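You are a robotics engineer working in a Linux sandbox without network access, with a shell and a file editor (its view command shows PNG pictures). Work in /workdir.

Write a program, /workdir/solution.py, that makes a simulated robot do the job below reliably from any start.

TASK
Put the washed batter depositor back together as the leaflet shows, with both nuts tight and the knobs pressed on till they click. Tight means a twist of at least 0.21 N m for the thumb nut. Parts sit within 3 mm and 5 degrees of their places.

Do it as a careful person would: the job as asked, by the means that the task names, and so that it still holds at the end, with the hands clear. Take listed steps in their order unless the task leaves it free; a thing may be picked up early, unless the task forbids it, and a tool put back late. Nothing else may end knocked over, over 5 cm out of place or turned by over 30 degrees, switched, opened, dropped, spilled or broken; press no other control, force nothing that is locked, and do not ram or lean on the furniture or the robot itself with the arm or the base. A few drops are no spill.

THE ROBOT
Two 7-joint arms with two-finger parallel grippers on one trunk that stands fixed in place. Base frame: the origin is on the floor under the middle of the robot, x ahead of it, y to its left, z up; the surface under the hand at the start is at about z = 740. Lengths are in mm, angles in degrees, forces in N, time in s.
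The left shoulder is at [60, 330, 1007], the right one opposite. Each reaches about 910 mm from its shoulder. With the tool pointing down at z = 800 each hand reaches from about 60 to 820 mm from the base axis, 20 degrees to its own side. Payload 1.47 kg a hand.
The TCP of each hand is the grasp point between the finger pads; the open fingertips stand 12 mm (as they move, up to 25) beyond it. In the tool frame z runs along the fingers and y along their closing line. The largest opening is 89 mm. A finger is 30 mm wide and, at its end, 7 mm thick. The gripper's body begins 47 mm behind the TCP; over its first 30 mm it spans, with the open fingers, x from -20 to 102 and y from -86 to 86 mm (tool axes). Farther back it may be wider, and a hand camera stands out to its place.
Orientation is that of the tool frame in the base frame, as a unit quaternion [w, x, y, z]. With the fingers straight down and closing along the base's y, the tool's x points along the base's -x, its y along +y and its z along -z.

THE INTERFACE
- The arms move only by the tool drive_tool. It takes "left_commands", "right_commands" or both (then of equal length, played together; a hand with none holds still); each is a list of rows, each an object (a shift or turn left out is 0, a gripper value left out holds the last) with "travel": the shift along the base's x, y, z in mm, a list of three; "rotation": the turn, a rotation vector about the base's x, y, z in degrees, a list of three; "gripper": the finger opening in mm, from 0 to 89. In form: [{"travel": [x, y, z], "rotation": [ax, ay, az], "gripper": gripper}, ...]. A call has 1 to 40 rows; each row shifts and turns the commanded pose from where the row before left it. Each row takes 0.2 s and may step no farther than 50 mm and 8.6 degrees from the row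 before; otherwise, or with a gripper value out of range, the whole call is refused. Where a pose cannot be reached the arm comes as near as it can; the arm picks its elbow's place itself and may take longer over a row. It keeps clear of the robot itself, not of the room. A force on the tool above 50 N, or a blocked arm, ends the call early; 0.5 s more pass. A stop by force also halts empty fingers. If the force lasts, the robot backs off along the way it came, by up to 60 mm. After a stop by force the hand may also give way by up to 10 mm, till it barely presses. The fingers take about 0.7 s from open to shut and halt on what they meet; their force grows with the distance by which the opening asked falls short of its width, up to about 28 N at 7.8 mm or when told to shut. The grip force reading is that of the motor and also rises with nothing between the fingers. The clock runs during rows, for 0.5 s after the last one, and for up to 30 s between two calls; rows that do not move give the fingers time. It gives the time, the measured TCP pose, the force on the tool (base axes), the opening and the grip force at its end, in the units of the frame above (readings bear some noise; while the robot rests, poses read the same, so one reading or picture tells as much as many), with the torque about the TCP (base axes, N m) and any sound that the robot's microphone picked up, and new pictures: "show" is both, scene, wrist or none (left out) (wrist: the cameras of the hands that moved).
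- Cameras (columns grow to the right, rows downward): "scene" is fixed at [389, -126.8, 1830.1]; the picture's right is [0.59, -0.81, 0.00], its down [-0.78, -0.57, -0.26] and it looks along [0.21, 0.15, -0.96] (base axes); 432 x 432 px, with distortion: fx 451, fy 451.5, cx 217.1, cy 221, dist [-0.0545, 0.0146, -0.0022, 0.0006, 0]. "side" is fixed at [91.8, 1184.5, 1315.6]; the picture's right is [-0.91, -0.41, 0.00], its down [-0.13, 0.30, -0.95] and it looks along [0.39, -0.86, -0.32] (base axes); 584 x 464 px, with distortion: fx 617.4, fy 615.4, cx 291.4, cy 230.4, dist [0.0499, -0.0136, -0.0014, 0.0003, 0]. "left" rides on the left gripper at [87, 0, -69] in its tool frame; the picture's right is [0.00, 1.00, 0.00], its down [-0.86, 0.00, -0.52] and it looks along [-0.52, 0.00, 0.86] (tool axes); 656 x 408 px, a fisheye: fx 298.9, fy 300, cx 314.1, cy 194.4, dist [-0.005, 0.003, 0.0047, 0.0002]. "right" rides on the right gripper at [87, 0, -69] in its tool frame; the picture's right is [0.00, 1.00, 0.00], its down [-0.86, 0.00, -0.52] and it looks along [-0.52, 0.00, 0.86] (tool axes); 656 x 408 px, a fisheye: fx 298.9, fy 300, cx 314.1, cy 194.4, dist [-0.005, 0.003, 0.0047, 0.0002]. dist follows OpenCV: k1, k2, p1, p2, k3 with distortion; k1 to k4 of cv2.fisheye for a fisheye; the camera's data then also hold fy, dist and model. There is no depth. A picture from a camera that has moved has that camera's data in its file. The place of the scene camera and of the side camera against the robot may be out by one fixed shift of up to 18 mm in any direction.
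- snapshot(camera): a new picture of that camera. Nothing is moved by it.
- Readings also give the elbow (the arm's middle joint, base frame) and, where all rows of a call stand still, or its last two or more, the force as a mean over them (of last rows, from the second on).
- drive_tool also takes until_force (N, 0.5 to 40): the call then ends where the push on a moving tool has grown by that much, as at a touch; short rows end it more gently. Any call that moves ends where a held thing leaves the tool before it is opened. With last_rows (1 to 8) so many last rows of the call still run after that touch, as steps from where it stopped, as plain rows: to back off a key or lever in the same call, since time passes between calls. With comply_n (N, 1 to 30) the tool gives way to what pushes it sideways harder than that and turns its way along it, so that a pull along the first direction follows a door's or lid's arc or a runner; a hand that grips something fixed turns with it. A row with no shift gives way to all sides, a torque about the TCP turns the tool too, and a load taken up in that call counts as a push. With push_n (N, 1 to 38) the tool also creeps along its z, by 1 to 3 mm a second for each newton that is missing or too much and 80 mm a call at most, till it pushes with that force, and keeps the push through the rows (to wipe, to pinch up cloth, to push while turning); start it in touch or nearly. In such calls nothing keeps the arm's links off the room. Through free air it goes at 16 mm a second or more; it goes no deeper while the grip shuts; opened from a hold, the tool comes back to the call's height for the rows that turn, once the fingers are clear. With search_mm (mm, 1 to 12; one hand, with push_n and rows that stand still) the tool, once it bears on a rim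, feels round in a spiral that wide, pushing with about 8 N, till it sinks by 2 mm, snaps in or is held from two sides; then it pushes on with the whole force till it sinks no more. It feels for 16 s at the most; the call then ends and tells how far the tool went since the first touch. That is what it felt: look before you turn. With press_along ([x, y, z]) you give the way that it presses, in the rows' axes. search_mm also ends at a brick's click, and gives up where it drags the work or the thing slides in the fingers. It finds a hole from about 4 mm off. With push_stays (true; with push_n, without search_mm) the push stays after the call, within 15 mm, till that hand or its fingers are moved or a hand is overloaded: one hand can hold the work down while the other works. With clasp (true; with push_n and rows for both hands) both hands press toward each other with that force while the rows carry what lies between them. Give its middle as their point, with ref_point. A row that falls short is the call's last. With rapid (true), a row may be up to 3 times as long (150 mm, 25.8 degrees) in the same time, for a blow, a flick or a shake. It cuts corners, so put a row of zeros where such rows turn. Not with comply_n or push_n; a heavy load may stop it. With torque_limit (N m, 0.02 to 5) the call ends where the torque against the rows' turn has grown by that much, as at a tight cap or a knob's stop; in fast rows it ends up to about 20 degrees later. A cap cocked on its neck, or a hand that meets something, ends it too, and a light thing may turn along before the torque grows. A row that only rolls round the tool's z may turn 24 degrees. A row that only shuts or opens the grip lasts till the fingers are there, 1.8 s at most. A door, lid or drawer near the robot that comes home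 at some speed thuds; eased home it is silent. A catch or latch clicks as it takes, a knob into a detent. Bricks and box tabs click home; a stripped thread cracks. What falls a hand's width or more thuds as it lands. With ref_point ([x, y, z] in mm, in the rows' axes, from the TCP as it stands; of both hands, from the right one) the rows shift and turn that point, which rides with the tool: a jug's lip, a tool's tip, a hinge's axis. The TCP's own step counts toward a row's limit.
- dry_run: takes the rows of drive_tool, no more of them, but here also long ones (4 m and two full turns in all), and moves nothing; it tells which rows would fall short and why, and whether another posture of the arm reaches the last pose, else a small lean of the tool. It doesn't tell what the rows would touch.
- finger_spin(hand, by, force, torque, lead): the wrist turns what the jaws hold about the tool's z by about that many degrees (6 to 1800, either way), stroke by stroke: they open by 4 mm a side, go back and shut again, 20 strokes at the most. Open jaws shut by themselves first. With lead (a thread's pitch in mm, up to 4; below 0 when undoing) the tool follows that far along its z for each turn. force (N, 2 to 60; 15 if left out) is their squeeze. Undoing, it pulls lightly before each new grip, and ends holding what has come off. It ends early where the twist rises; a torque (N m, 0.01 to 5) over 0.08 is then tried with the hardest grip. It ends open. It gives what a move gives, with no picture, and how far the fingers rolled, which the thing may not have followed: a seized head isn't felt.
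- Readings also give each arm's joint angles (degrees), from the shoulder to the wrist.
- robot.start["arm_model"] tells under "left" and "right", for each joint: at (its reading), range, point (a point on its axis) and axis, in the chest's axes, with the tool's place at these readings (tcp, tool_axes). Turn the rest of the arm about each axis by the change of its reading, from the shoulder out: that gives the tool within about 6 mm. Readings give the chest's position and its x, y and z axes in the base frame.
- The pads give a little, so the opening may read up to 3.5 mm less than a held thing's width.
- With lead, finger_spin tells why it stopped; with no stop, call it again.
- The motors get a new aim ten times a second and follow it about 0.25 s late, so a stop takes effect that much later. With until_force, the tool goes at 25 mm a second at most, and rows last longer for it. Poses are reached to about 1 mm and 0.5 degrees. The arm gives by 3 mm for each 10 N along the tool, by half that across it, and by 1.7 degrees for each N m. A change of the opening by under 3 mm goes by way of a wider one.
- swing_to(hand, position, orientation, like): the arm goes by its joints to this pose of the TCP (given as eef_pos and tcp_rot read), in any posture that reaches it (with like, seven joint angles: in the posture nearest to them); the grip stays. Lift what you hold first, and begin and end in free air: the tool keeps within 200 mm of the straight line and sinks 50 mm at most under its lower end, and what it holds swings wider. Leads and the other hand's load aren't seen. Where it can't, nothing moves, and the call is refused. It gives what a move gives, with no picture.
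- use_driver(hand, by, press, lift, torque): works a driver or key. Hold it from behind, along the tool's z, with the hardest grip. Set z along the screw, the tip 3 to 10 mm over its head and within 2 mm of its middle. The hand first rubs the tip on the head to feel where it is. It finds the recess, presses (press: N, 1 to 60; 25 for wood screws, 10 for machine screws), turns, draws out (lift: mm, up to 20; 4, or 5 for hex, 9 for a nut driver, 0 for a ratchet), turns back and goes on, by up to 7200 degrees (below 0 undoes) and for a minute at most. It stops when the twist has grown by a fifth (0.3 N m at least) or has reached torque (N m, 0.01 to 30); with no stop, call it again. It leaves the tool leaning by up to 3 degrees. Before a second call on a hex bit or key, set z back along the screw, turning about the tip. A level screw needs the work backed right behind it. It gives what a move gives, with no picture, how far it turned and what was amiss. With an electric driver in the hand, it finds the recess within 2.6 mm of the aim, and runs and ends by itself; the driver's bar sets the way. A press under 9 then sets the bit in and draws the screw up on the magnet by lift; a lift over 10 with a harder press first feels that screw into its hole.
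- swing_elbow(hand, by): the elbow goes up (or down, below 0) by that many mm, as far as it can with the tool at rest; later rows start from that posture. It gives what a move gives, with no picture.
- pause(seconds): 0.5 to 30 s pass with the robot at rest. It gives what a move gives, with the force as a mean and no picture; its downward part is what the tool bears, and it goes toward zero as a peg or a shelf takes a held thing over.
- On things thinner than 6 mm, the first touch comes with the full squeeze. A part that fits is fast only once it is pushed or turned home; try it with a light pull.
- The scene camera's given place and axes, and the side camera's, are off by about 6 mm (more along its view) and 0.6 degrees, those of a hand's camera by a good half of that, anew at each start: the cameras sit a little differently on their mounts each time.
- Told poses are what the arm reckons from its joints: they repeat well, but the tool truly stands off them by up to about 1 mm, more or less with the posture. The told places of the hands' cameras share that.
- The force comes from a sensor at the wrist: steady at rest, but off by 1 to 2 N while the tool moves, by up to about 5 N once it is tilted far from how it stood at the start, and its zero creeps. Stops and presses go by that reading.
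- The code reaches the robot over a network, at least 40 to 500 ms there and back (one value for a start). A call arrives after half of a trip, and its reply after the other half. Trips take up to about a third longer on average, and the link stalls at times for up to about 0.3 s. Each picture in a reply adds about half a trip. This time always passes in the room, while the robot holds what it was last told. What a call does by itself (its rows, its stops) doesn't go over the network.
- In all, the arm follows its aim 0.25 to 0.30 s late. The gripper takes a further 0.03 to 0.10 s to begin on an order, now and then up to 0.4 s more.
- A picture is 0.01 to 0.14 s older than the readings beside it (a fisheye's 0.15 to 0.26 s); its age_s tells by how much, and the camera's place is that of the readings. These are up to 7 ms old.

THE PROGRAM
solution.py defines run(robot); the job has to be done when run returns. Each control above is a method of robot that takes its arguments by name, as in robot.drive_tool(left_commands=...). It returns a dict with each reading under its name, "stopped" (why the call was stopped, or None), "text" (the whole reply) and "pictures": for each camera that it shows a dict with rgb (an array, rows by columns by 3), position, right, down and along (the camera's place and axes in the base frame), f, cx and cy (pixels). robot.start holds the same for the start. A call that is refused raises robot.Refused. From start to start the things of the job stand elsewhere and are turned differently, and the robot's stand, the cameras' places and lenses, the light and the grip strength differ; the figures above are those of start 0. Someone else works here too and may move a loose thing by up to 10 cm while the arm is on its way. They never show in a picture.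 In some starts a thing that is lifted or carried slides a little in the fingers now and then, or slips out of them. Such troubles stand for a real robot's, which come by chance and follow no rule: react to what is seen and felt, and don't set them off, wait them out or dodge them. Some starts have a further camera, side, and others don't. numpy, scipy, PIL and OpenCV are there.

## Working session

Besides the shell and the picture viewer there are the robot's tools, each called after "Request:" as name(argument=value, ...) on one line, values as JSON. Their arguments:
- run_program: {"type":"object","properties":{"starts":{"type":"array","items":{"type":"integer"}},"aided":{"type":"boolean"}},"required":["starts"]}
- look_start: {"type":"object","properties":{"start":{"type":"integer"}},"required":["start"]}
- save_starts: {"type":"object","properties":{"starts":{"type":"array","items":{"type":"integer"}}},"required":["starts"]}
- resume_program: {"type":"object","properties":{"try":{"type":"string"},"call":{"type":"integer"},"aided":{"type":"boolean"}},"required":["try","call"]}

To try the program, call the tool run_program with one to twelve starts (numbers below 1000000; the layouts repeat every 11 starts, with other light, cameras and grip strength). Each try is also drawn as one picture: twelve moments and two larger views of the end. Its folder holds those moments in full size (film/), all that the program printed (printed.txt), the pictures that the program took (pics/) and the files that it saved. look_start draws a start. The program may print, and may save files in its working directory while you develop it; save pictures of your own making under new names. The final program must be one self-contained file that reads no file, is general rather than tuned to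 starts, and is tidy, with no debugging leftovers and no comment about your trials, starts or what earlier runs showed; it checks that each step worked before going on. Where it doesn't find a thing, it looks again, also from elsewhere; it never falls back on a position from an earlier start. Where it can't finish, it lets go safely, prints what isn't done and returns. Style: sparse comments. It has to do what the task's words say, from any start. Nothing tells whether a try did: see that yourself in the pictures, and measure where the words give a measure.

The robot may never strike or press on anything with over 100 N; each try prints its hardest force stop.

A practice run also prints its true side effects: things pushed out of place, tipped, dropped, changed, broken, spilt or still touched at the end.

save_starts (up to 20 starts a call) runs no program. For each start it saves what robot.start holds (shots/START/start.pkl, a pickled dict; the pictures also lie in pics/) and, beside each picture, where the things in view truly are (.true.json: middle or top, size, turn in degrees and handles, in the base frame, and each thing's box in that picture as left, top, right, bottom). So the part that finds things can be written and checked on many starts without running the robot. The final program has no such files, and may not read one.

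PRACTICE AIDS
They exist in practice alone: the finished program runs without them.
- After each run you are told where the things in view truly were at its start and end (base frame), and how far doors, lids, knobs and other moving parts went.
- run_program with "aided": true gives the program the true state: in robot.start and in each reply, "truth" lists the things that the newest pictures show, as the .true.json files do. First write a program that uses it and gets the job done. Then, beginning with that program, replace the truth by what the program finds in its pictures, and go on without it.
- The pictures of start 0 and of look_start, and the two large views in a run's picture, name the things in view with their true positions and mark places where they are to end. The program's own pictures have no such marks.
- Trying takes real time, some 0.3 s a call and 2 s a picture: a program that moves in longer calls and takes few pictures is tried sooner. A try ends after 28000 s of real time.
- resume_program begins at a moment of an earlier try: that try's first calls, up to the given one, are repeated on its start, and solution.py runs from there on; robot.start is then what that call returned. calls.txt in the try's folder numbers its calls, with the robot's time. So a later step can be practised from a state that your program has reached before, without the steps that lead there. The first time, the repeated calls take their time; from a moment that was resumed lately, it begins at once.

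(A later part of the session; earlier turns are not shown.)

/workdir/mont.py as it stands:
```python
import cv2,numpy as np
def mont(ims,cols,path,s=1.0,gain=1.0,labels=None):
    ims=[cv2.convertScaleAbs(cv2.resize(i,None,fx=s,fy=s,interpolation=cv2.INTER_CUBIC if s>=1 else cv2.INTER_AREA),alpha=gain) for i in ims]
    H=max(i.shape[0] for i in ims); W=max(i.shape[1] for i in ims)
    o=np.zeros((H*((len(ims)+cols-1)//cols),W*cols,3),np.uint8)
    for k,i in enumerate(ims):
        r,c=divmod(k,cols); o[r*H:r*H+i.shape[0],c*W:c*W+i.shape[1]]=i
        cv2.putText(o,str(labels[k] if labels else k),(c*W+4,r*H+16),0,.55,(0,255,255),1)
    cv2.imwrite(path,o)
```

```bash
cd /workdir && cat src/e_plan.py src/f_job.py
```

```text
# ---------------------------------------------------------------- planning

Plan = namedtuple('Plan', 'cost arm part pick opening place slot')
BEARINGS = np.arange(-180.0, 180.0, 7.5)
TILTS = (0, 6, 12, 18, 24, 30, 36, 42)
LIFT = 95.0


def hand_points(opening, step=3.5):
    fingers, body = gripper_boxes(opening)
    return (np.vstack([skin(box, step if i % 4 < 2 else 2 * step) for i, box in enumerate(fingers)]),
            np.vstack([skin(box, 3.2 * step) for box in body]))


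def sunk(heights, tools, points):
    """For each tool pose, how deep the points lie under the tops of things."""
    world = np.einsum('nij,pj->npi', tools[:, :3, :3], points) + tools[:, None, :3, 3]
    return (heights[cell_of(world)] - world[..., 2]).max(1)


def grown(heights, by):
    return cv2.dilate(heights, disc(2 * by / CELL))


class Space:
    """Rates how crowded the hand would be."""

    def __init__(self, heights):
        self.maps = [grown(heights, by) for by in (0, 2, 4, 8, 14)]

    def crowding(self, tools, opening):
        fingers, body = hand_points(opening)
        cost = np.zeros(len(tools))
        for points, lower, prices in ((fingers, 0, (100, 6, 2, 0.6, 0.2)), (body, 4, (100, 100, 20, 3, 0.6))):
            open_ = np.arange(len(tools))
            for heights, price in list(zip(self.maps, prices))[::-1]:
                open_ = open_[sunk(heights, tools[open_], points) > -lower] if len(open_) else open_
                cost[open_] += price
        return cost


def strain(arm, other, tools, rise):
    """Rates tool poses, and the same poses higher up, for the arm's reach and the room for its elbow."""
    cost, psi = np.zeros(len(tools)), np.degrees(np.arctan2(tools[:, 0, 1], -tools[:, 1, 1]))
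    for T in (tools, raised(tools, rise)):
        far, bearing, wrist, elbow = arm.reaches(T)
        roll = abs(wrap(psi - bearing))
        bend = np.degrees(np.arccos((unit(wrist - elbow) * T[:, :3, 2]).sum(1)))
        near = np.linalg.norm((T[:, :3, 3] - other.rest[:3, 3])[:, :2], axis=1)
        cost += np.maximum(far - 615, 0) / 25 + np.maximum(roll - 110, 0) / 50 + np.maximum(30 - bend, 0) / 20
        cost[(far > 641) | (far < 290) | (roll > 152) | (arm.sign * elbow[:, 1] > arm.elbow_limit + 15) | (near < 240)] = np.inf
    return cost


def rated(space, arm, other, tools, opening, rise):
    cost = strain(arm, other, tools, rise)
    able = np.isfinite(cost)
    if able.any():
        cost[able] += space.crowding(tools[able], opening)
    return cost


def grasps(part, tilt):
    """The tool poses that grip a part where it is, at this tilt to its axis."""
    T, turns = part.T.copy(), (0.0, 180.0)
    if part.kind not in FLAT and lean_of(T) < 12:
        T = pose(apply(T, UP * part.spec.grip) - UP * part.spec.grip)
        turns = BEARINGS
    elif part.kind not in FLAT:
        across = unit(np.cross(UP, T[:3, 2]))
        T[:3, :2] = np.column_stack([np.cross(across, T[:3, 2]), across])
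    return np.array([T @ pose(turn=spin(UP * a)) @ hold(part.kind, tilt) for a in turns])


def tilts_for(part):
    if part.kind in FLAT or lean_of(part.T) < 12:
        return TILTS + (-6, -12)
    return np.arange(12.0, 80.0, 6.0)


def seat_of(arm, kind, slot):
    return arm.frame @ pose((0, slot, SPECS[kind].seat))


def plans(room, arms, parts, slots, only=None):
    """Ways to bring one of the parts to one of the slots, or else to a free spot on the way, cheapest first."""
    kind, spec, out = parts[0].kind, parts[0].spec, []
    for part in parts:
        space = Space(room.heights(without=part))
        for arm, other in (arms, arms[::-1]):
            for tilt in tilts_for(part) if only in (None, arm) else ():
                tools, best = grasps(part, tilt), None
                for gap, price in ((11, 0.0), (6, 0.8)):
                    cost = rated(space, arm, other, tools, spec.width + gap, LIFT) + price
                    cost += 0.3 * np.linalg.norm(tools[:, :3, :3] - arm.tool[:3, :3], axis=(1, 2))
                    cost[tools[:, 2, 2] > -0.55] = np.inf
                    if best is None or cost.min() < best[0]:
                        best = cost.min(), tools[cost.argmin()], spec.width + gap
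                    if best[0] < 2:
                        break
                if best[0] > 60:
                    continue
                base = best[0] + abs(tilt) / 15 + (tilt < 0) + 0.5 * arm.parked + 4 * part.misses + 5 * max(0, 1.4 - part.score)
                for slot in slots if abs(tilt) <= spec.tilt else ():
                    cost, place = placing(space, arm, other, kind, seat_of(arm, kind, slot), tilt)
                    out.append(Plan(base + cost, arm, part, best[1], best[2], place, slot))
                if kind not in FLAT:
                    out.append(Plan(base + (16 if kind == 'nozzle' else 7), arm, part, best[1], best[2], None, None))
    return sorted((p for p in out if p.cost < 90), key=lambda p: p.cost)


def placing(space, arm, other, kind, seat, tilt):
    """The cheapest tool pose that sets a part, held at this tilt, on a seat."""
    spec = SPECS[kind]
    tools = grasps(Part(kind, seat), tilt)
    cost = rated(space, arm, other, raised(tools, spec.entry * (kind == 'ring')), spec.width + 7, spec.entry + 30)
    return cost.min(), tools[cost.argmin()]


# ---------------------------------------------------------------- the job

class Job:
    def __init__(self, robot):
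        self.robot, self.last = robot, robot.start
        self.arms = (Arm(self, 'right'), Arm(self, 'left'))
        self.room, self.views, self.load = None, [], None

    def other(self, arm):
        return self.arms[arm is self.arms[0]]

    # ---- getting about

    def route(self, arm, goal):
        """The corners of a way to the goal that keeps the hand and its load above everything."""
        start, points = arm.tool, np.vstack(hand_points(arm.opening, 8))
        if self.load:
            points = np.vstack([points, apply(self.load[1], self.load[0].shape.all_points)])
        heights = self.room.heights(without=self.load and self.load[0])
        wide, close = grown(heights, 22), grown(heights, 6)
        ends = max(sunk(close, np.array([start, goal]), points).max(), -5)
        low = min(start[2, 3], goal[2, 3])
        for top in low + np.arange(0, 330, 22.0):
            for pull in (0, 40, 90, 150):
                corners = []
                for T in (start, goal):
                    up = raised(T, max(top - T[2, 3], 0))
                    inward = unit((arm.shoulder - T[:3, 3]) * [1, 1, 0])
                    corners.append(pose(inward * pull * (arm.reaches(up)[0] > 600)) @ up)
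                keys = [start, *corners, goal]
                cross = np.array(arm.sweep(corners, 20))
                if sunk(wide, cross, points).max() > -16:
                    break
                whole = np.array(arm.sweep(keys, 20))
                if arm.reaches(whole)[0].max() < 645 and sunk(close, whole, points).max() <= ends + 2:
                    return keys
        raise Trouble('no clear way')

    def travel(self, arm, goal):
        self.park(self.other(arm))
        start = arm.tool
        if np.linalg.norm((goal - start)[:2, 3]) < 8 and np.linalg.norm((goal - start)[:3, :3]) < 0.1:
            return self.glide(arm, [start, goal])
        keys = self.route(arm, goal)
        self.glide(arm, keys[:2])
        poses, swung = arm.sweep([arm.tool, keys[2]]), False
        while poses:
            joints, n = arm.reading('joint angles'), 0
            for T in poses:
                joints, pivots = arm.solve(joints, T)
                if joints is None or arm.strained(joints) or arm.sign * pivots[3, 1] > arm.elbow_limit + 8:
                    break
                if n > 1 and not -30 < arm.swivel(pivots) < 50:
                    break
                n += 1
            if n == 0 and swung:
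                raise Trouble('the arm cannot go that way')
            if n and arm.run(poses[:n]):
                raise Trouble(self.last['stopped'])
            poses, swung = poses[n:], n == 0
            swivel = arm.swivel(arm.forward(arm.reading('joint angles'))[1])
            if poses or not -12 < swivel < 32:
                arm.swing(30 if swung and swivel > 4 else 10)
        self.glide(arm, [arm.tool, goal])

    def glide(self, arm, keys):
        if np.abs(keys[0] - keys[-1]).max() > 1.5 and arm.run(arm.sweep(keys)):
            raise Trouble(self.last['stopped'])

    def park(self, arm):
        if not arm.parked and self.busy is arm:
            self.busy = None
            self.travel(arm, arm.rest)
            arm.parked = True
        self.busy = self.other(arm)

    # ---- looking round

    def look(self, arm):
        view = arm.look()
        self.room.carve(view)
        return view

    def find_frame(self, views):
        found = []
        for view in views:
            for yaw in (0, -6, 6, -12, 12):
                for _, T in search(view, FRAME, FRAME.resting(TABLE + 6.9, 0, yaw), (440, 860, -400, 400), 0.45)[:3]:
                    found.append(fit(FRAME_EDGES, T, views, SLIDE_AND_TURN, (12, 8, 5, 4)))
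        T, match = max(found, key=lambda f: f[1], default=(None, 0))
        log('frame', [(round(m, 2), T[:2, 3]) for T, m in sorted(found, key=lambda f: -f[1])[:5]])
        return T if match > 0.4 else None

    def rechart(self, frame):
        self.room = Room(frame)
        for view in self.views:
            self.room.carve(view)
        self.room.chart()
        for arm, edge in zip(self.arms, self.room.sides):
            arm.elbow_limit = max(arm.sign * self.robot.start[arm.side + '_elbow'][1], arm.sign * edge - 135)

    def free_spot(self, near, able):
        """The place on the mat, near a point, with the most room round it among those that pass the test."""
        room = cv2.distanceTransform(np.uint8(self.room.heights(without=self.load and self.load[0]) < TABLE + 1), cv2.DIST_L2, 5) * CELL
        spots = block(np.arange(380, 640, 15.0), np.arange(-420, 421, 15.0), [0.0])
        worth = np.minimum(room[cell_of(spots)], 110) - 0.12 * np.linalg.norm(spots[:, :2] - near, axis=1)
        for spot in spots[np.argsort(-worth)][:400]:
            if room[cell_of(spot)] > 40 and able(spot):
                return spot
        raise Trouble('no free spot')

    def set_up(self, arm):
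        """Finds how the arm's camera sits, and where the frame and the table are for this arm."""
        s, (x, y) = arm.sign, self.room.frame[:2, 3]
        own = s * np.clip(s * y, -30, 400)
        arm.grip(89)
        frame_views = []
        for at, psi, tilt in (((x - 135, own + s * 50, 1000), -s * 150, 0), ((x - 110, own + s * 40, 985), -s * 100, 10),
                              ((x - 45, own + s * 40, 980), -s * 45, 30), ((x - 25, own, 965), 0, 31),
                              ((x - 60, own + s * 20, 950), s * 80, 0), ((x + 10, y + s * 330, 1000), 0, 31)):
            self.travel(arm, pose(at, tool_axes(psi, tilt)))
            frame_views.append(self.look(arm))
        self.room.chart()

        def over(spot, height, tilt=0):
            return pose(spot + UP * (TABLE + height), tool_axes(arm.reaches(pose(spot + UP * 800, tool_axes(0, 0)))[1], tilt))

        spot = self.free_spot((560, y + s * 120), lambda p: strain(arm, self.other(arm), over(p, 30)[None], 180)[0] < 0.5)
        self.travel(arm, over(spot, 190))
        finger_views = []
        for opening in (89, 60, 30):
            arm.grip(opening)
            finger_views.append(self.look(arm))
        self.glide(arm, [arm.tool, over(spot, 40)])
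        level = self.touch(arm, 24) - fingertip(arm.width)
        log('level', level)
        arm.shift(UP * 130)
        start = self.room.frame.copy()
        start[2, 3] = level
        arm.fix, arm.frame, agree = calibrate(start, frame_views[:5], finger_views)
        log('cal', arm.fix[:3, 3], arm.frame[:3, 3], turn_of(arm.frame[:3, :3])[2], agree)
        for view in [self.views[self.arms.index(arm)], frame_views[5]]:
            view.mount(arm.fix)
            view.mask_hand()
        self.views += frame_views + finger_views[:1]

    def touch(self, arm, far, force=3.0):
        """Lowers the tool till it touches, and gives its height there."""
        if not arm.shift(-UP * far, 1.2, until_force=force):
            raise Trouble('nothing to touch')
        return arm.tool[2, 3]

    def survey(self):
        self.views = [View(self.last['pictures'][arm.side], arm.width) for arm in self.arms]
        frame = self.find_frame(self.views)
        self.rechart(frame)
        self.busy = self.arms[1]
        for arm in self.arms:
            self.set_up(arm)
        self.rechart(self.arms[0].frame)
        for view in self.views:
            self.room.notice(view, self.level)
        self.room.chart()

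    @property
    def level(self):
        return np.mean([arm.frame[2, 3] for arm in self.arms])

    def seek(self, kind):
        """Looks for parts of a kind that are still missing."""
        for view in sorted(self.views, key=lambda v: v.eye[2]):
            if self.room.missing(kind) <= 0:
                break
            if kind in FLAT:
                self.notice_flat(kind, view)
            else:
                self.room.notice(view, self.level, odd=[kind])
        self.room.chart()

    def notice_flat(self, kind, view):
        shape, found = SHAPES[kind], []
        for yaw in range(0, 180, 6):
            for score, T in search(view, shape, shape.resting(self.level + REST_TOP, 0, yaw), ZONE, 0.42)[:2]:
                if not self.room.hidden(T[:3, 3], view.eye):
                    T, match = fit(shape, T, [view], SLIDE_AND_TURN, (7, 4, 2, 1))
                    found.append(Part(kind, T, score + match))
        log('flat', [(round(p.score, 2), p.at, turn_of(p.T[:3, :3])[2].round(1)) for p in sorted(found, key=lambda p: -p.score)[:4]])
        best = max(found, key=lambda p: p.score, default=None)
        if best and best.score > (1.3 if kind == 'plate' else 1.0):
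            self.room.parts.append(best)

    # ---- taking and setting down

    def choose(self, parts, slots, only=None):
        for plan in plans(self.room, self.arms, parts, slots, only)[:40]:
            arm = plan.arm
            if plan.slot is None:
                plan = self.by_way_of_table(plan)
            if plan and arm.can([arm.tool, raised(plan.pick, LIFT), plan.pick, raised(plan.pick, LIFT),
                                 raised(plan.place, plan.part.spec.entry + 30), plan.place]):
                log('plan', plan.part.kind, plan.part.at, lean_of(plan.part.T), arm.side, plan.cost, np.array(tool_angles(plan.pick)), plan.opening, plan.slot, np.array(tool_angles(plan.place)))
                return plan
        raise Trouble('no way to take it')

    def by_way_of_table(self, plan):
        arm, part = plan.arm, plan.part
        tilt = tool_angles(np.linalg.inv(self.upright(part, plan.pick)) @ plan.pick)[1]
        space = Space(self.room.heights(without=part))

        def option(spot):
            return placing(space, arm, self.other(arm), part.kind, pose(spot + UP * arm.frame[2, 3]), tilt)

        try:
            spot = self.free_spot((520, 0), lambda p: abs(p[1]) < 130 and np.linalg.norm(p[:2] - part.at[:2]) > 30 and option(p)[0] < 3)
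        except Trouble:
            return None
        return plan._replace(place=option(spot)[1])

    @staticmethod
    def upright(part, tool):
        """The part's pose once the pads have centred and squared it."""
        H = np.linalg.inv(tool) @ part.T
        grip, axis = apply(H, UP * part.spec.grip) * [1, 0, 1], unit(H[:3, 2] * [1, 0, 1])
        if part.kind in FLAT:
            x = np.array([0, np.sign(H[1, 0]), 0.0])
        else:
            x = np.cross([0, -1.0, 0], axis)
        return tool @ pose(grip - axis * part.spec.grip, np.column_stack([x, np.cross(axis, x), axis]))

    def sight(self, arm, part, views):
        """Measures a loose part's pose."""
        shape = part.shape
        if part.kind in FLAT:
            T = part.T.copy()
            T[2, 3] = arm.frame[2, 3] + REST_TOP
            return fit(shape, T, views, SLIDE_AND_TURN, (6, 3, 1.5, 0.7))
        T = part.T.copy()
        if lean_of(T) < 12 and T[2, 3] < self.level + 2.5:
            T = pose((*(apply(T, shape.middle)[:2]), arm.frame[2, 3]))
        T, match = fit(shape, T, views, loose_moves(T), (6, 3, 1.5, 0.7))
        across = unit(np.cross(UP + [0.01, 0, 0], T[:3, 2]))
        moves = np.vstack([np.eye(6)[:3], np.r_[0, 0, 0, across], np.r_[0, 0, 0, np.cross(across, T[:3, 2])]])
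        free, better = fit(shape, T, views, moves, (3, 1.5, 0.7), stiff=0.3)
        log('  sight', len(views), T[:3, 3], match, 'free', free[:3, 3], lean_of(free), better)
        if lean_of(T) > 12 or better > match + 0.15 and part.kind == 'nozzle':
            return free, better
        return T, match

    def take(self, plan, slots):
        arm, part = plan.arm, plan.part
        arm.grip(min(89, plan.opening + 30))
        self.travel(arm, raised(plan.pick, LIFT))
        first = self.look(arm)
        x, y = part.at[:2]
        part.score = min(part.score, 1.3)
        self.room.notice(first, arm.frame[2, 3], (x - 150, x + 150, y - 150, y + 150))
        T, match = self.sight(arm, part, [first])
        if match < 0.45 or part not in self.room.parts:
            raise Trouble('it is not where it was')
        part.T, part.score = T, 1 + match
        self.room.chart()
        plan = self.choose([part], slots, arm)
        tips = apply(plan.pick, [0, 0, fingertip(plan.opening)])[2] - 15 * abs(plan.pick[2, 0])
        hover = apply(part.T, part.shape.all_points)[:, 2].max() + 12 - tips
        if np.linalg.norm((plan.pick - arm.tool)[:3, :3]) > 0.1:
            self.travel(arm, raised(plan.pick, LIFT))
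        arm.grip(plan.opening)
        self.glide(arm, [arm.tool, raised(plan.pick, hover)])
        second = arm.look()
        T, match = self.sight(arm, part, [first, second])
        if match < 0.45 or fit(part.shape, T, [second], reaches=(1,))[1] < 0.35:
            raise Trouble('it has moved')
        before, part.T = part.at, T
        pick = pose(part.at - before) @ plan.pick
        if part.kind in FLAT:
            pick = pose(part.at, spin(UP * turn_of(T[:3, :3] @ self.upright(part, pick)[:3, :3].T)[2])) @ pose(-part.at) @ pick
        arm.settle(raised(pick, hover), 0.6)
        if arm.shift(-UP * (hover - 3.5), 5, until_force=5):
            raise Trouble('the fingers met something')
        if part.kind == 'ring':
            self.touch(arm, 10)
            pick[2, 3] = arm.tool[2, 3] + 2.2
        arm.settle(pick, 0.5)
        arm.grip(part.spec.width - (3 if part.kind == 'ring' else 9))
        view = arm.look()
        log('  grip', part.kind, arm.width, arm.reading('grasp_force'), arm.reading('wrist_force'))
        if not -5 < arm.width - part.spec.width < 2:
            raise Trouble('the grip missed')
        H = np.linalg.inv(view.tool) @ self.upright(part, view.tool)
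        self.load = (part, H)
        self.seen = self.in_hand(view, H)[0]
        if arm.shift(UP * 30, 8):
            raise Trouble(self.last['stopped'])
        return plan

    def in_hand(self, view, H):
        """Measures the load's pose in the tool frame."""
        R = view.tool[:3, :3]
        moves = np.array([np.r_[R[:, 0], 0, 0, 0], np.r_[R[:, 2], 0, 0, 0], np.r_[0, 0, 0, R[:, 1]], np.r_[R[:, 1], 0, 0, 0] * 0.3])
        T, match = fit(self.load[0].shape, view.tool @ H, [view], moves, (4, 2, 1, 0.5), stiff=1.0)
        seen = np.linalg.inv(view.tool) @ T
        log('  in hand', apply(seen, self.load[0].shape.middle) - apply(H, self.load[0].shape.middle), turn_of(seen[:3, :3] @ H[:3, :3].T)[1], match)
        return seen, match

    def bring(self, plan):
        """Carries the load to just above its place. Gives the tool's pose with the load in place."""
        arm, (part, H) = plan.arm, self.load
        seat = self.upright_under(plan)
        self.travel(arm, raised(seat @ np.linalg.inv(H), part.spec.entry + 18))
        view = arm.look()
        seen, match = self.in_hand(view, self.seen)
        return seat @ np.linalg.inv(H)

    def upright_under(self, plan):
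        """The load's pose in its place, turned so that the tool comes as planned."""
        arm, (part, H) = plan.arm, self.load
        planned = plan.place @ H
        if part.kind in FLAT:
            seat = seat_of(arm, part.kind, plan.slot)
            return seat @ pose(turn=spin(UP * 180 * (seat[:3, 0] @ planned[:3, 0] < 0)))
        at = (*planned[:2, 3], arm.frame[2, 3]) if plan.slot is None else seat_of(arm, part.kind, plan.slot)[:3, 3]
        return pose(at, spin(UP * np.degrees(np.arctan2(planned[1, 0], planned[0, 0]))))

    def release(self, arm, T, slot):
        part = self.load[0]
        arm.grip(part.spec.width + 7)
        self.load, part.T, part.slot = None, T, slot
        arm.shift(UP * 45, 15)

    def lower(self, arm, goal, entry, force=6.0):
        """Lowers the load into its place. Gives how far above it the tool came to rest."""
        self.glide(arm, [arm.tool, raised(goal, entry + 3)])
        arm.settle(raised(goal, entry + 3))
        arm.shift(-UP * (entry + 8), 1.5, until_force=force)
        log('  lowered', (arm.tool - goal)[:3, 3], arm.reading('wrist_force'))
        if (arm.tool - goal)[2, 3] > 3:
            arm.drive([{}], push_n=10, search_mm=4, press_along=[0, 0, -1])
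            log('  searched', (arm.tool - goal)[:3, 3], arm.reading('wrist_force'))
        return (arm.tool - goal)[2, 3]

    def fit_one(self, kind):
        slots = [s for s in SPECS[kind].slots if s not in [p.slot for p in self.room.fitted(kind)]]
        self.seek(kind)
        plan = self.take(self.choose(self.room.loose(kind), slots), slots)
        arm, part = plan.arm, plan.part
        goal = self.bring(plan)
        T = goal @ self.load[1]
        if plan.slot is None:
            self.lower(arm, goal, 0, 3)
        elif kind == 'ring':
            self.lower(arm, raised(goal, 13), 0, 3)
        elif kind == 'nut':
            self.lower(arm, raised(goal, 15), 0, 4)
            self.last = self.robot.finger_spin(hand=arm.side, by=1800, lead=1.25, torque=0.3)
            log('  spun', (arm.tool - goal)[:3, 3])
            raise SystemExit
        else:
            self.lower(arm, goal, part.spec.entry)
        self.release(arm, T, plan.slot)
        view = arm.look()
        seen, match = fit(part.shape, T, [view], np.eye(6)[:3])
        log('  check', (seen - T)[:3, 3], match)

    def assemble(self):
        for kind, spec in SPECS.items():
            while len(self.room.fitted(kind)) < len(spec.slots):
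                checkpoint(self, kind)
                self.fit_one(kind)
```

```bash
cd /workdir && cat dev.py build.sh lib.py; ls runs; cut -c1-220 runs/009_start2/log.txt | grep -v "^ *[0-9]* *\(drive_tool\|swing\|snapshot\)" | head -100
```

```text
# ---- dev harness
import pickle as _pk, sys as _sys, traceback as _tb, time as _tm
class _Rec:
    def __init__(s, robot):
        s.r, s.start, s.Refused, s.n, s.f = robot, robot.start, robot.Refused, 0, open('rec.pkl', 'wb')
        s.keep('start', {}, robot.start)
    def keep(s, name, kw, r):
        if isinstance(r, dict):
            r = dict(r); r['pictures'] = {c: dict(p, rgb=cv2.imencode('.png', p['rgb'], [cv2.IMWRITE_PNG_COMPRESSION, 1])[1]) for c, p in (r.get('pictures') or {}).items()}
        _pk.dump((name, kw, r), s.f); s.f.flush()
    def __getattr__(s, name):
        def call(**kw):
            s.n += 1
            try: r = getattr(s.r, name)(**kw)
            except s.Refused as e:
                s.keep(name, kw, str(e)); log('REFUSED', name, e); raise
            s.keep(name, kw, r)
            h = kw.get('hand') or ('left' if 'left_commands' in kw else 'right')
            if h + '_eef_pos' in r:
                rows = kw.get(h + '_commands') or []
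                extra = [l for l in r['text'].split('\n') if l and not l.startswith(('left', 'right', 'chest', 'clock'))]
                o = {k: v for k, v in kw.items() if not k.endswith('commands') and k not in ('hand', 'position', 'orientation', 'like')}
                log('   ', name[:5], h[0], len(rows), o or '', r[h + '_eef_pos'], 'F', r[h + '_wrist_force'], 'w', r[h + '_width'], r[h + '_grasp_force'], 'E', int(r[h + '_elbow'][1]), r['stopped'] or '', extra or '')
            return r
        return call
_LOG = [None, None]
def log(*a):
    if _LOG[0] is None: _LOG[0] = open('log.txt', 'w')
    with np.printoptions(precision=2, suppress=True, linewidth=200):
        print(_LOG[1].n if _LOG[1] else 0, *[round(float(x), 2) if isinstance(x, (float, np.floating)) else x for x in a], file=_LOG[0]); _LOG[0].flush()
def recorded(robot):
    _LOG[1] = _Rec(robot); return _LOG[1]

_STOP = [None]
def _dump(o):
    d = dict(o.__dict__)
    for k in ('robot', 'last'): d.pop(k, None)
    return d
def checkpoint(job, kind):
    import types
    arms = [{k: v for k, v in a.__dict__.items() if k not in ('robot', 'job')} for a in job.arms]
    room = {k: v for k, v in job.room.__dict__.items() if k not in ('voxels', 'parts')}
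    parts = [{k: v for k, v in p.__dict__.items() if k not in ('shape', 'spec')} for p in job.room.parts]
    rest = {k: v for k, v in job.__dict__.items() if k not in ('robot', 'last', 'arms', 'room', 'views', 'load', 'busy')}
    views = [dict({k: v for k, v in w.__dict__.items()}, image=np.uint8(np.clip(w.image * 80, 0, 255))) for w in job.views]
    import gzip
    n = _LOG[1].n
    _pk.dump((arms, room, parts, rest, job.arms.index(job.busy) if job.busy else None, job.robot.start['arm_model']), gzip.open('state_%d.pkl' % n, 'wb', 1))
    if not _STOP[0] or _STOP[0] != [id(w) for w in job.views]:
        _STOP[0] = [id(w) for w in job.views]; _pk.dump(views, gzip.open('views_%d.pkl' % n, 'wb', 1))
    log('CHECKPOINT', kind, len(job.room.fitted(kind)), job.last['clock'])
    if UNTIL == kind: raise SystemExit
def restore(robot, run, n):
    import gzip, glob
    arms, room, parts, rest, busy, model = _pk.load(gzip.open('/workdir/runs/%s/state_%d.pkl' % (run, n)))
    job = Job.__new__(Job); job.__dict__.update(rest); job.robot = robot; job.last = robot.start; job.load = None
    robot.start.setdefault('arm_model', model)
    job.arms = tuple(Arm.__new__(Arm) for a in arms)
    for a, d in zip(job.arms, arms): a.__dict__.update(d); a.robot = robot; a.job = job
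    job.room = Room(room['frame']); job.room.__dict__.update(room)
    for d in parts:
        p = Part(d['kind'], d['T']); p.__dict__.update(d); job.room.parts.append(p)
    job.busy = None if busy is None else job.arms[busy]
    k = max(m for m in (int(f.split('_')[-1][:-4]) for f in glob.glob('/workdir/runs/%s/views_*.pkl' % run)) if m <= n)
    job.views = []
    for d in _pk.load(gzip.open('/workdir/runs/%s/views_%d.pkl' % (run, k))):
        w = View.__new__(View); w.__dict__.update(d); w.image = np.float32(w.image) / 80; job.views.append(w)
    return job
def run(robot):
    robot = recorded(robot); t0 = _tm.process_time()
    try:
        if RESUME:
            robot.n = RESUME[1]; job = restore(robot, *RESUME)
        else:
            job = Job(robot); job.survey()
        job.assemble()
    except SystemExit: log('exit')
    except Exception: log(_tb.format_exc()); print(_tb.format_exc()[-600:])
    log('cpu', _tm.process_time() - t0)
#!/bin/bash
# build.sh [UNTIL] [run call]
cd /workdir; cat src/[a-y]_*.py dev.py > solution.py
echo "UNTIL = '$1'" >> solution.py
if [ -n "$2" ]; then echo "RESUME = ('$2', $3)" >> solution.py; else echo "RESUME = None" >> solution.py; fi
python3 -m pyflakes solution.py 2>/dev/null; python3 -c "import ast;ast.parse(open('solution.py').read())"
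import glob
exec('\n'.join(open(f).read() for f in sorted(glob.glob('/workdir/src/[a-y]_*.py'))))
import pickle,time,sys
def log(*a): print(*a)
def checkpoint(*a): pass
from mont import mont
np.set_printoptions(precision=2,suppress=True,linewidth=170)
def bgr(v,gain=130): return np.uint8(np.clip(v.image[...,::-1]*gain,0,255))
def draw(im,v,shape,T,col=(0,255,255),s=1,n=120):
    P,N=shape.outline(T,v.eye,n)
    for p in v.project(P): cv2.circle(im,tuple(np.int32(np.round((p+.5)*s-.5))),0 if s<2 else 1,col,-1)
def classes(v):
    o=np.zeros(v.image.shape)
    for k,c in dict(red=(0,0,255),yellow=(0,255,255),teal=(0,200,0),white=(255,255,255),dark=(160,0,160),mat=(120,60,0)).items(): o+=v.maps[k][...,None]/255*c
    return np.uint8(np.clip(o,0,255)*(.4+.6*v.clear[...,None]))
def records(run):
    f=open(f'/workdir/runs/{run}/rec.pkl','rb'); out=[]
    while True:
        try: n,kw,r=pickle.load(f)
        except EOFError: return out
        out.append((n,kw,r))
def decoded(r):
    if not isinstance(r,dict): return r
    r=dict(r); r['pictures']={c:dict(p,rgb=cv2.imdecode(p['rgb'],1)) for c,p in r['pictures'].items()}; return r
def views(run,side=None,fix={}):
    out=[]
    for i,(n,kw,r) in enumerate(records(run)):
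        if isinstance(r,dict):
            for c in r['pictures']:
                if c in('left','right') and side in(None,c):
                    v=View(decoded(r)['pictures'][c],r[c+'_width'],fix.get(c,np.eye(4))); v.side=c; v.call=i; v.r=r; out.append(v)
    return out
002_start0
003_start0
004_start0
005_start3
006_start0
006_start1
006_start3
006_start7
007_start0
007_start1
007_start3
007_start6
007_start7
008_start12
008_start14
008_start16
008_start20
009_start2
009_start7
0 frame [(np.float64(0.72), array([671.04,  66.68])), (np.float64(0.72), array([671.03,  66.68])), (np.float64(0.72), array([671.04,  66.63])), (np.float64(0.72), array([671.04,  66.7 ])), (np.float64(0.43), array([670.7
1     drive r 1  [383.4, -78.9, 1118.5] F [-0.1, 0.1, 0.1] w 88.8 0.1 E -341  
2     drive l 25  [469.9, 329.7, 1089.1] F [0.0, 0.4, -0.1] w 88.8 0.1 E 350  
3     drive r 8  [536.8, -20.5, 999.1] F [-0.1, -0.1, -0.4] w 88.8 0.0 E -248  
4     drive r 2 {'show': 'wrist'} [536.4, -20.4, 999.5] F [-0.1, 0.0, -0.2] w 88.8 0.1 E -247  
5     drive r 9  [561.2, -9.7, 984.3] F [0.0, 0.0, 0.0] w 88.8 0.0 E -244  
6     drive r 2 {'show': 'wrist'} [560.8, -9.5, 985.0] F [-0.2, -0.1, 0.1] w 88.8 0.1 E -243  
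7     drive r 10  [626.7, -10.6, 980.3] F [-0.2, -0.2, -0.2] w 88.8 0.1 E -249  
8     drive r 2 {'show': 'wrist'} [626.5, -10.6, 980.1] F [-0.3, -0.3, -0.1] w 88.8 0.0 E -249  
9     drive r 8  [646.1, 30.2, 965.2] F [0.0, 0.0, -0.2] w 88.8 0.0 E -164  
10     drive r 2 {'show': 'wrist'} [646.1, 30.1, 965.0] F [0.0, -0.1, -0.2] w 88.8 0.0 E -163  
11     drive r 13  [611.0, 10.1, 949.6] F [0.0, -0.1, -0.2] w 88.8 0.0 E -156  
12     drive r 2 {'show': 'wrist'} [611.1, 10.3, 949.4] F [-0.2, 0.0, -0.2] w 88.8 0.0 E -156  
13     drive r 13  [681.5, -263.9, 1000.5] F [-0.2, 0.1, -0.4] w 88.8 0.0 E -279  
14     drive r 2 {'show': 'wrist'} [681.4, -263.6, 1000.4] F [-0.1, 0.1, -0.3] w 88.8 0.1 E -279  
15     drive r 12  [425.2, 0.8, 930.1] F [0.0, -0.1, -0.4] w 88.8 0.1 E -264  
16     drive r 1  [425.2, 0.7, 930.1] F [-0.1, 0.0, -0.4] w 88.8 0.1 E -264  
17     drive r 2 {'show': 'wrist'} [425.2, 0.7, 930.1] F [0.0, -0.1, -0.5] w 88.8 0.0 E -264  
18     drive r 1  [425.2, 0.7, 930.1] F [0.0, 0.0, -0.4] w 59.9 0.0 E -264  
19     drive r 2 {'show': 'wrist'} [425.2, 0.7, 930.1] F [-0.1, 0.0, -0.4] w 59.9 0.2 E -264  
20     drive r 1  [425.2, 0.7, 930.1] F [-0.1, -0.2, -0.4] w 30.0 0.1 E -264  
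21     drive r 2 {'show': 'wrist'} [425.2, 0.7, 930.1] F [-0.1, -0.2, -0.4] w 30.0 0.1 E -264  
22     drive r 6  [424.7, -0.5, 779.5] F [-0.1, 0.0, -0.1] w 30.0 0.1 E -195  
23     drive r 21 {'until_force': 3.0} [424.8, -0.2, 764.4] F [0.2, 0.4, 0.6] w 30.0 0.0 E -188 stopped in row 16 (right hand): the force on the tool changed by as much as was asked; the commanded pose now lies on the ro
23 level 739.74
24     drive r 6  [425.0, -0.4, 895.1] F [-0.2, -0.1, -0.2] w 30.0 0.1 E -250  
24 cal [ 0.52  1.64 -0.33] [676.65  70.8  739.61] 0.04 0.92
25     drive l 1  [470.0, 329.5, 1089.1] F [0.1, -0.1, 0.2] w 88.8 0.0 E 350  
26     drive r 12  [470.2, -330.5, 1089.6] F [0.0, -0.1, -0.5] w 30.0 0.1 E -390  
28     drive l 21  [536.0, 116.4, 999.6] F [-0.1, -0.2, -0.1] w 88.8 0.0 E 284  
29     drive l 2 {'show': 'wrist'} [536.0, 116.6, 999.8] F [0.1, -0.1, -0.1] w 88.8 0.0 E 285  
30     drive l 9  [561.5, 107.0, 984.7] F [0.4, 0.0, 0.0] w 88.8 0.1 E 281  
31     drive l 2 {'show': 'wrist'} [561.5, 106.9, 984.8] F [0.3, 0.0, 0.0] w 88.8 0.2 E 281  
32     drive l 10  [626.6, 106.7, 980.4] F [0.8, -0.5, -0.1] w 88.8 0.1 E 284  
33     drive l 2 {'show': 'wrist'} [626.6, 106.7, 980.5] F [1.0, -0.3, 0.1] w 88.8 0.2 E 284  
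34     drive l 8  [645.1, 67.1, 964.6] F [0.2, -0.7, 0.3] w 88.8 0.1 E 224  
35     drive l 2 {'show': 'wrist'} [645.1, 67.2, 964.7] F [0.0, -0.6, 0.3] w 88.8 0.0 E 226  
36     drive l 13  [611.2, 86.5, 949.8] F [-0.1, 0.0, 0.2] w 88.8 0.0 E 193  
37     drive l 2 {'show': 'wrist'} [611.3, 86.4, 949.7] F [0.0, 0.0, 0.0] w 88.8 0.1 E 192  
38     drive l 13  [681.1, 397.1, 1001.0] F [0.1, -0.6, 0.4] w 88.8 0.1 E 311  
39     drive l 2 {'show': 'wrist'} [681.1, 396.9, 1000.9] F [0.1, -0.6, 0.2] w 88.8 0.0 E 311  
40     drive l 10  [484.4, 164.4, 929.5] F [0.0, -0.1, -0.1] w 88.8 0.1 E 312  
41     drive l 1  [484.6, 164.6, 929.6] F [0.1, -0.1, 0.0] w 88.8 0.1 E 312  
42     drive l 2 {'show': 'wrist'} [484.6, 164.6, 929.7] F [0.0, -0.1, -0.1] w 88.8 0.1 E 312  
43     drive l 1  [484.6, 164.6, 929.7] F [0.2, -0.1, 0.0] w 59.9 0.0 E 312  
44     drive l 2 {'show': 'wrist'} [484.6, 164.6, 929.7] F [0.2, -0.3, 0.0] w 59.9 0.0 E 312  
45     drive l 1  [484.6, 164.6, 929.7] F [0.2, -0.2, 0.0] w 30.0 0.0 E 312  
46     drive l 2 {'show': 'wrist'} [484.6, 164.6, 929.6] F [0.2, 0.0, -0.2] w 30.0 0.0 E 312  
47     drive l 6  [485.1, 165.1, 780.0] F [-0.1, 0.3, -0.1] w 30.0 0.0 E 251  
48     drive l 21 {'until_force': 3.0} [485.5, 165.4, 765.0] F [0.0, 0.1, 0.0] w 30.0 0.1 E 244 stopped in row 16 (left hand): the force on the tool changed by as much as was asked; the commanded pose now lies on the row
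48 level 740.34
49     drive l 6  [485.0, 165.2, 894.9] F [-0.5, -0.1, 0.0] w 30.0 0.0 E 301  
49 cal [ 4.91  2.08 -1.56] [676.69  70.6  740.04] 0.03 0.92
49 CHECKPOINT nozzle 0 110.9
49 plan nozzle [663.11 470.93 761.82] 0.0 left 0.48 [-90.   0.] 57 0.0 [-127.5    0. ]
50     drive l 1  [485.2, 165.1, 894.8] F [0.3, -0.2, -0.1] w 87.6 0.1 E 301  
51     drive l 11  [663.0, 471.4, 886.8] F [0.1, -0.1, -0.1] w 87.6 0.0 E 332  
52     drive l 2 {'show': 'wrist'} [662.9, 471.1, 887.1] F [0.2, -0.1, 0.2] w 87.6 0.1 E 332  
52   sight 1 [662.57 471.24 740.04] 0.76 free [661.97 472.02 738.12] 1.22 0.79
52 plan nozzle [662.57 471.24 762.04] 0.0 left 0.0 [-90.   0.] 57 0.0 [-127.5    0. ]
53     drive l 1  [662.9, 471.1, 887.1] F [0.2, 0.2, -0.2] w 56.3 0.0 E 332  
54     drive l 4  [663.1, 470.7, 817.1] F [0.3, -0.2, -0.1] w 56.3 0.1 E 334  
55     drive l 2 {'show': 'wrist'} [663.1, 470.8, 817.4] F [0.4, 0.0, -0.1] w 56.3 0.1 E 334  
55   sight 2 [662.52 471.45 740.04] 0.69 free [661.23 469.67 737.37] 5.59 0.69
56     drive l 2  [662.3, 472.2, 817.5] F [0.3, 0.0, -0.1] w 56.3 0.1 E 335  
57     drive l 2  [662.2, 471.1, 817.4] F [0.3, 0.1, -0.2] w 56.3 0.0 E 334  
58     drive l 5 {'until_force': 5} [662.6, 471.1, 795.8] F [0.2, 0.1, -0.2] w 56.3 0.1 E 330  
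59     drive l 2  [662.4, 471.5, 792.5] F [0.2, 0.0, -0.1] w 56.3 0.2 E 331  
60     drive l 2  [662.5, 471.7, 792.6] F [0.3, -0.1, -0.2] w 56.3 0.0 E 331  
61     drive l 1  [662.2, 471.5, 791.6] F [0.0, -0.1, 0.3] w 46.5 24.1 E 332  
62     drive l 2 {'show': 'wrist'} [662.2, 471.5, 791.6] F [0.0, 0.1, 0.2] w 46.5 24.5 E 332  
62   grip nozzle 46.5 24.5 [0.  0.1 0.2]
62   in hand [-1.05 -0.21  2.85] 3.25 0.78
63     drive l 4  [662.3, 471.6, 822.1] F [0.3, 0.0, -0.5] w 46.5 23.9 E 332  
64     drive l 6  [662.4, 472.0, 975.8] F [0.3, -0.1, -0.2] w 46.5 24.9 E 335  
65     drive l 13  [676.6, 71.2, 975.7] F [0.0, 0.1, -0.4] w 46.5 24.9 E 224  
66     drive l 5  [677.4, 71.4, 875.1] F [0.1, 0.1, -0.4] w 46.5 24.0 E 216  
67     drive l 2 {'show': 'wrist'} [677.5, 71.5, 875.3] F [0.1, 0.0, -0.2] w 46.5 24.2 E 216  
67   in hand [ 1.26  0.1  -2.34] -0.12 0.69
68     drive l 3  [677.1, 70.7, 860.2] F [0.2, -0.1, -0.3] w 46.5 24.0 E 214  
69     drive l 2  [677.2, 71.8, 860.6] F [0.3, 0.1, -0.3] w 46.5 23.7 E 215  
70     drive l 2  [677.0, 71.0, 858.7] F [0.6, 0.0, -0.6] w 46.5 24.0 E 215  
71     drive l 2  [677.8, 70.9, 861.2] F [0.5, 0.0, -0.4] w 46.5 24.4 E 215  
72     drive l 2  [676.6, 71.2, 860.2] F [0.4, 0.0, -0.5] w 46.5 23.9 E 215  
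73     drive l 2  [676.5, 71.1, 859.9] F [0.3, 0.0, -0.2] w 46.5 24.0 E 216  
74     drive l 23 {'until_force': 6.0} [677.7, 70.8, 829.9] F [1.1, -0.2, 0.9] w 46.5 24.2 E 214 stopped in row 23 (left hand): the force on the tool changed by as much as was asked; the commanded pose now lies on the ro
74   lowered [ 0.57 -0.38 -1.23] [ 1.1 -0.2  0.9]
75     drive l 1  [676.8, 71.1, 830.1] F [0.4, -0.1, -0.3] w 53.2 0.0 E 214  
76     drive l 4  [677.2, 71.0, 875.0] F [0.5, 0.3, -0.1] w 53.2 0.0 E 219  
77     drive l 2 {'show': 'wrist'} [677.1, 70.9, 874.6] F [0.5, 0.1, -0.1] w 53.2 0.0 E 219  
77   check [ 0.78  0.54 -3.2 ] 0.82
77 CHECKPOINT nozzle 1 170.6
77 plan nozzle [782.47  89.05 761.82] 0.0 left 2.17 [-45.  24.] 57 -62.0 [-105.   24.]
78     drive l 1  [677.1, 70.9, 874.6] F [0.4, 0.1, -0.2] w 87.1 0.1 E 219  
79     drive l 13  [783.8, 88.3, 890.8] F [1.1, -0.1, -0.2] w 87.1 0.2 E 231  
80     drive l 2 {'show': 'wrist'} [783.7, 88.4, 890.3] F [1.1, -0.2, 0.1] w 87.1 0.0 E 231  
80   sight 1 [781.82  89.23 740.04] 0.77 free [781.12  92.16 741.03] 4.94 0.99
80 plan nozzle [781.74  90.37 762.95] 4.94 left 1.6 [-45.  24.] 57 -62.0 [-105.   24.]
81     drive l 1  [783.7, 88.4, 890.3] F [1.0, -0.1, 0.0] w 57.1 0.2 E 231  
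82     drive l 4  [783.9, 87.4, 823.4] F [1.1, -0.1, 0.0] w 57.1 0.1 E 225  
```

```bash
cd /workdir && for r in 009_start2 009_start7; do echo == $r; grep -v "^[0-9]*     " runs/$r/log.txt | cut -c1-200 | tail -n +4; done; ls runs/009_start2; cat shots/2/*scene*.true.json 2>/dev/null | head -0; ls shots/2
```

```text
== 009_start2
48 level 740.34
49 cal [ 4.91  2.08 -1.56] [676.69  70.6  740.04] 0.03 0.92
49 CHECKPOINT nozzle 0 110.9
49 plan nozzle [663.11 470.93 761.82] 0.0 left 0.48 [-90.   0.] 57 0.0 [-127.5    0. ]
52   sight 1 [662.57 471.24 740.04] 0.76 free [661.97 472.02 738.12] 1.22 0.79
52 plan nozzle [662.57 471.24 762.04] 0.0 left 0.0 [-90.   0.] 57 0.0 [-127.5    0. ]
55   sight 2 [662.52 471.45 740.04] 0.69 free [661.23 469.67 737.37] 5.59 0.69
62   grip nozzle 46.5 24.5 [0.  0.1 0.2]
62   in hand [-1.05 -0.21  2.85] 3.25 0.78
67   in hand [ 1.26  0.1  -2.34] -0.12 0.69
74   lowered [ 0.57 -0.38 -1.23] [ 1.1 -0.2  0.9]
77   check [ 0.78  0.54 -3.2 ] 0.82
77 CHECKPOINT nozzle 1 170.6
77 plan nozzle [782.47  89.05 761.82] 0.0 left 2.17 [-45.  24.] 57 -62.0 [-105.   24.]
80   sight 1 [781.82  89.23 740.04] 0.77 free [781.12  92.16 741.03] 4.94 0.99
80 plan nozzle [781.74  90.37 762.95] 4.94 left 1.6 [-45.  24.] 57 -62.0 [-105.   24.]
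83   sight 2 [781.87  89.   740.04] 0.8 free [780.95  90.05 740.6 ] 2.76 0.9
95   grip nozzle 45.9 22.4 [1.2 0.  0.1]
95   in hand [-0.   -0.05  0.39] -0.14 0.83
100   in hand [-0.11 -0.27  0.16] -0.5 0.57
107   lowered [ 0.02 -0.08 -0.4 ] [1.6 0.2 0.2]
110   check [-0.27  0.39 -1.92] 0.73
110 CHECKPOINT nozzle 2 227.8
110 plan nozzle [752.25 188.84 761.82] 0.0 left 3.88 [-150.   -6.] 57 62.0 [-120.   -6.]
115   sight 1 [752.73 189.31 740.04] 0.79 free [752.33 190.1  740.12] 1.45 0.83
115 plan nozzle [752.73 189.31 762.04] 0.0 left 3.52 [-150.   -6.] 57 62.0 [-120.   -6.]
118   sight 2 [752.74 189.43 740.04] 0.8 free [751.44 189.69 740.19] 2.35 0.85
127   grip nozzle 45.9 22.8 [ 0.3 -0.2  0.6]
127   in hand [-0.81 -0.07  0.67] 0.85 0.56
132   in hand [ 0.74 -0.03 -0.33] 2.39 0.72
139   lowered [ 0.57 -0.23 -1.58] [1.1 0.5 5.2]
142   check [ 0.69  0.92 -3.16] 0.76
142 CHECKPOINT ring 0 283.1
142 plan ring [578.66 -42.23 742.82] 0.0 left 0.27 [-127.5    0. ] 48 0.0 [-127.5    0. ]
147   sight 1 [578.68 -42.41 740.04] 0.72 free [579.4  -41.73 737.07] 2.57 1.0
147 plan ring [578.68 -42.41 743.04] 0.0 left 0.2 [-127.5    0. ] 48 0.0 [-127.5    0. ]
150   sight 2 [578.95 -42.26 740.04] 0.56 free [579.25 -42.2  738.97] 3.14 0.93
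155   grip ring 36.4 8.2 [0.3 0.3 0.1]
155   in hand [-1.95 -0.03  1.15] 1.22 0.93
160   in hand [-0.01 -0.03  0.18] -0.32 1.0
167   lowered [ 0.09 -0.55 -1.16] [0.2 0.3 0.8]
170   check [  4.22   5.12 -10.31] 0.59
170 CHECKPOINT ring 1 330.8
170 plan ring [ 497.16 -106.31  742.82] 0.0 right 1.04 [0. 6.] 48 -62.0 [37.5  6. ]
174   sight 1 [ 497.24 -106.48  739.61] 0.65 free [ 496.12 -106.53  736.19] 2.17 0.92
174 plan ring [ 497.24 -106.48  742.61] 0.0 right 0.49 [0. 6.] 48 -62.0 [37.5  6. ]
177   sight 2 [ 497.18 -106.47  739.61] 0.62 free [ 496.73 -106.47  738.12] 2.73 0.93
183   grip ring 36.7 11.1 [ 0.2 -0.3 -0.4]
183   in hand [-1.98 -0.21  1.89] 0.89 0.82
190   in hand [ 0.37  0.07 -0.24] -0.73 0.96
197   lowered [ 0.31  0.55 -2.93] [-0.3 -0.6  2.4]
200   check [-3.52 -2.22 -9.67] 0.67
200 CHECKPOINT ring 2 384.0
200 plan ring [377.37 209.56 742.82] 0.0 left 2.39 [  0. -12.] 48 62.0 [-127.5  -12. ]
205   sight 1 [377.41 209.44 740.04] 0.55 free [376.37 209.52 737.  ] 2.97 0.95
205 plan ring [377.41 209.44 743.04] 0.0 left 1.8 [  0. -12.] 48 62.0 [-127.5  -12. ]
208   sight 2 [377.27 209.25 740.04] 0.54 free [377.2  209.31 739.07] 3.3 0.91
213   grip ring 36.7 11.0 [ 0.3  0.6 -0.3]
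213   in hand [-1.2  -0.07  0.45] 1.47 0.94
218   in hand [-0.03 -0.01  0.08] -0.53 0.96
225   lowered [-0.14 -0.9  -1.53] [-0.1  0.7  0.9]
228   check [ 2.56  2.56 -6.54] 0.59
228 CHECKPOINT barrel 0 434.4
228 exit
228 cpu 24.74
== 009_start7
49 level 740.24
50 cal [ 0.82 -3.76  8.05] [677.89  72.15 740.01] 0.16 0.93
50 CHECKPOINT nozzle 0 97.6
50 plan nozzle [454.2   31.44 762.26] 0.0 left 0.01 [-7.5  0. ] 57 0.0 [-127.5    0. ]
53   sight 1 [453.88  31.79 740.01] 0.72 free [453.72  32.57 737.52] 1.48 0.8
53 plan nozzle [453.88  31.79 762.01] 0.0 left 0.0 [-7.5  0. ] 57 0.0 [-127.5    0. ]
56   sight 2 [453.75  31.79 740.01] 0.65 free [456.34  32.08 737.95] 5.73 0.62
64   grip nozzle 45.9 23.4 [0.1 0.2 0.4]
64   in hand [-0.68  0.02  2.56] 3.04 0.72
71   in hand [ 0.87  0.01 -1.71] -0.31 0.68
78   lowered [ 0.45 -0.74 -1.19] [-0.3  0.6  5.3]
81   check [ 0.97  0.56 -4.16] 0.66
81 CHECKPOINT nozzle 1 155.1
81 plan nozzle [597.62 432.79 762.26] 0.0 left 0.74 [-97.5   0. ] 57 62.0 [-120.    0.]
86   sight 1 [598.47 433.35 740.01] 0.69 free [597.85 433.9  734.79] 3.03 0.56
86 plan nozzle [598.47 433.35 762.01] 0.0 left 0.0 [-97.5   0. ] 57 62.0 [-120.    0.]
89   sight 2 [598.54 433.5  740.01] 0.59 free [596.88 433.84 735.96] 4.56 0.61
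93   grip nozzle 45.6 27.8 [0.2 0.3 0.1]
93   in hand [-0.7  -0.03  2.21] 3.76 0.73
98   in hand [ 0.35 -0.06 -1.  ] -0.56 0.78
104   lowered [ 0.27  0.12 -1.12] [ 0.7 -0.2  1.2]
107   check [ 0.61  1.21 -3.88] 0.65
107 CHECKPOINT nozzle 2 199.6
107 plan nozzle [740.24  75.79 762.26] 0.0 left 1.69 [ 0. 12.] 57 -62.0 [-90.  12.]
110   sight 1 [740.1   75.71 740.01] 0.82 free [738.12  76.   739.62] 3.18 0.9
110 plan nozzle [740.1   75.71 762.01] 0.0 left 0.95 [ 0. 12.] 57 -62.0 [-90.  12.]
113   sight 2 [740.2   75.77 740.01] 0.75 free [740.45  75.9  739.27] 1.52 0.8
121   grip nozzle 45.9 23.9 [0.1 0.2 0.2]
121   in hand [-0.89  0.1   0.63] 1.17 0.84
126   in hand [-1.57 -0.11  2.52] 1.77 0.62
133   lowered [ 0.03  0.21 -0.68] [ 0.4 -0.2  0.9]
136   check [ 0.01  0.52 -5.82] 0.46
136 CHECKPOINT ring 0 245.5
136 plan ring [540.69 -89.03 743.26] 0.0 left 0.09 [-90.   0.] 48 0.0 [-127.5    0. ]
141   sight 1 [541.44 -86.2  740.01] 0.52 free [541.45 -84.98 736.15] 2.58 0.94
141 plan ring [541.44 -86.2  743.01] 0.0 left 0.0 [-90.   0.] 48 0.0 [-127.5    0. ]
144   sight 2 [541.46 -86.23 740.01] 0.53 free [541.46 -85.82 738.35] 3.4 0.95
149   grip ring 36.5 8.1 [ 0.2 -0.2  0.2]
149   in hand [-0.76  0.11  1.05] 2.05 0.58
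154   in hand [-0.37 -0.03  0.42] -1.06 0.97
161   lowered [-0.09  0.   -1.15] [ 0.3 -0.2  0.9]
164   check [  4.19   5.56 -11.48] 0.44
164 CHECKPOINT ring 1 287.1
164 plan ring [584.17  57.79 743.26] 0.0 left 0.51 [-142.5    0. ] 48 62.0 [-127.5    0. ]
167   sight 1 [584.2   58.32 740.01] 0.69 free [584.99  58.87 737.18] 2.39 0.97
167 plan ring [584.2   58.32 743.01] 0.0 left 0.41 [-142.5    0. ] 48 62.0 [-127.5    0. ]
170   sight 2 [584.38  58.37 740.01] 0.55 free [584.73  58.61 738.49] 2.93 0.91
177   grip ring 36.7 11.4 [ 0.2 -0.1  0.2]
177   in hand [-1.02  0.18  1.43] 1.12 0.92
182   in hand [-0.09 -0.06  0.27] -0.49 1.0
189   lowered [ 0.1  -0.38 -1.27] [ 0.2 -0.2  0.8]
192   check [ 2.66  3.6  -7.66] 0.65
192 CHECKPOINT ring 2 325.8
192 plan ring [ 437.67 -133.65  743.26] 0.0 right 1.09 [0. 6.] 48 -62.0 [45.  6.]
197   sight 1 [ 437.16 -133.63  740.5 ] 0.64 free [ 436.3  -133.73  737.37] 3.15 0.95
197 plan ring [ 437.16 -133.63  743.5 ] 0.0 right 0.55 [0. 6.] 48 -62.0 [45.  6.]
200   sight 2 [ 437.08 -133.53  740.5 ] 0.58 free [ 436.52 -133.58  738.57] 2.85 0.92
209   grip ring 36.5 9.2 [-0.1 -0.3  0. ]
209   in hand [-1.04  0.1   1.68] 1.36 0.83
214   in hand [-0.09 -0.2   0.35] -1.07 1.0
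221   lowered [ 0.06 -0.22 -3.03] [0.  0.3 2.8]
224   check [ -4.03  -3.91 -11.16] 0.51
224 CHECKPOINT barrel 0 373.1
224 exit
224 cpu 28.52
calls.txt
film
film.png
log.txt
pics
printed.txt
rec.pkl
solution.py
state_110.pkl
state_142.pkl
state_170.pkl
state_200.pkl
state_228.pkl
state_49.pkl
state_77.pkl
views_49.pkl
pics
start.pkl
```

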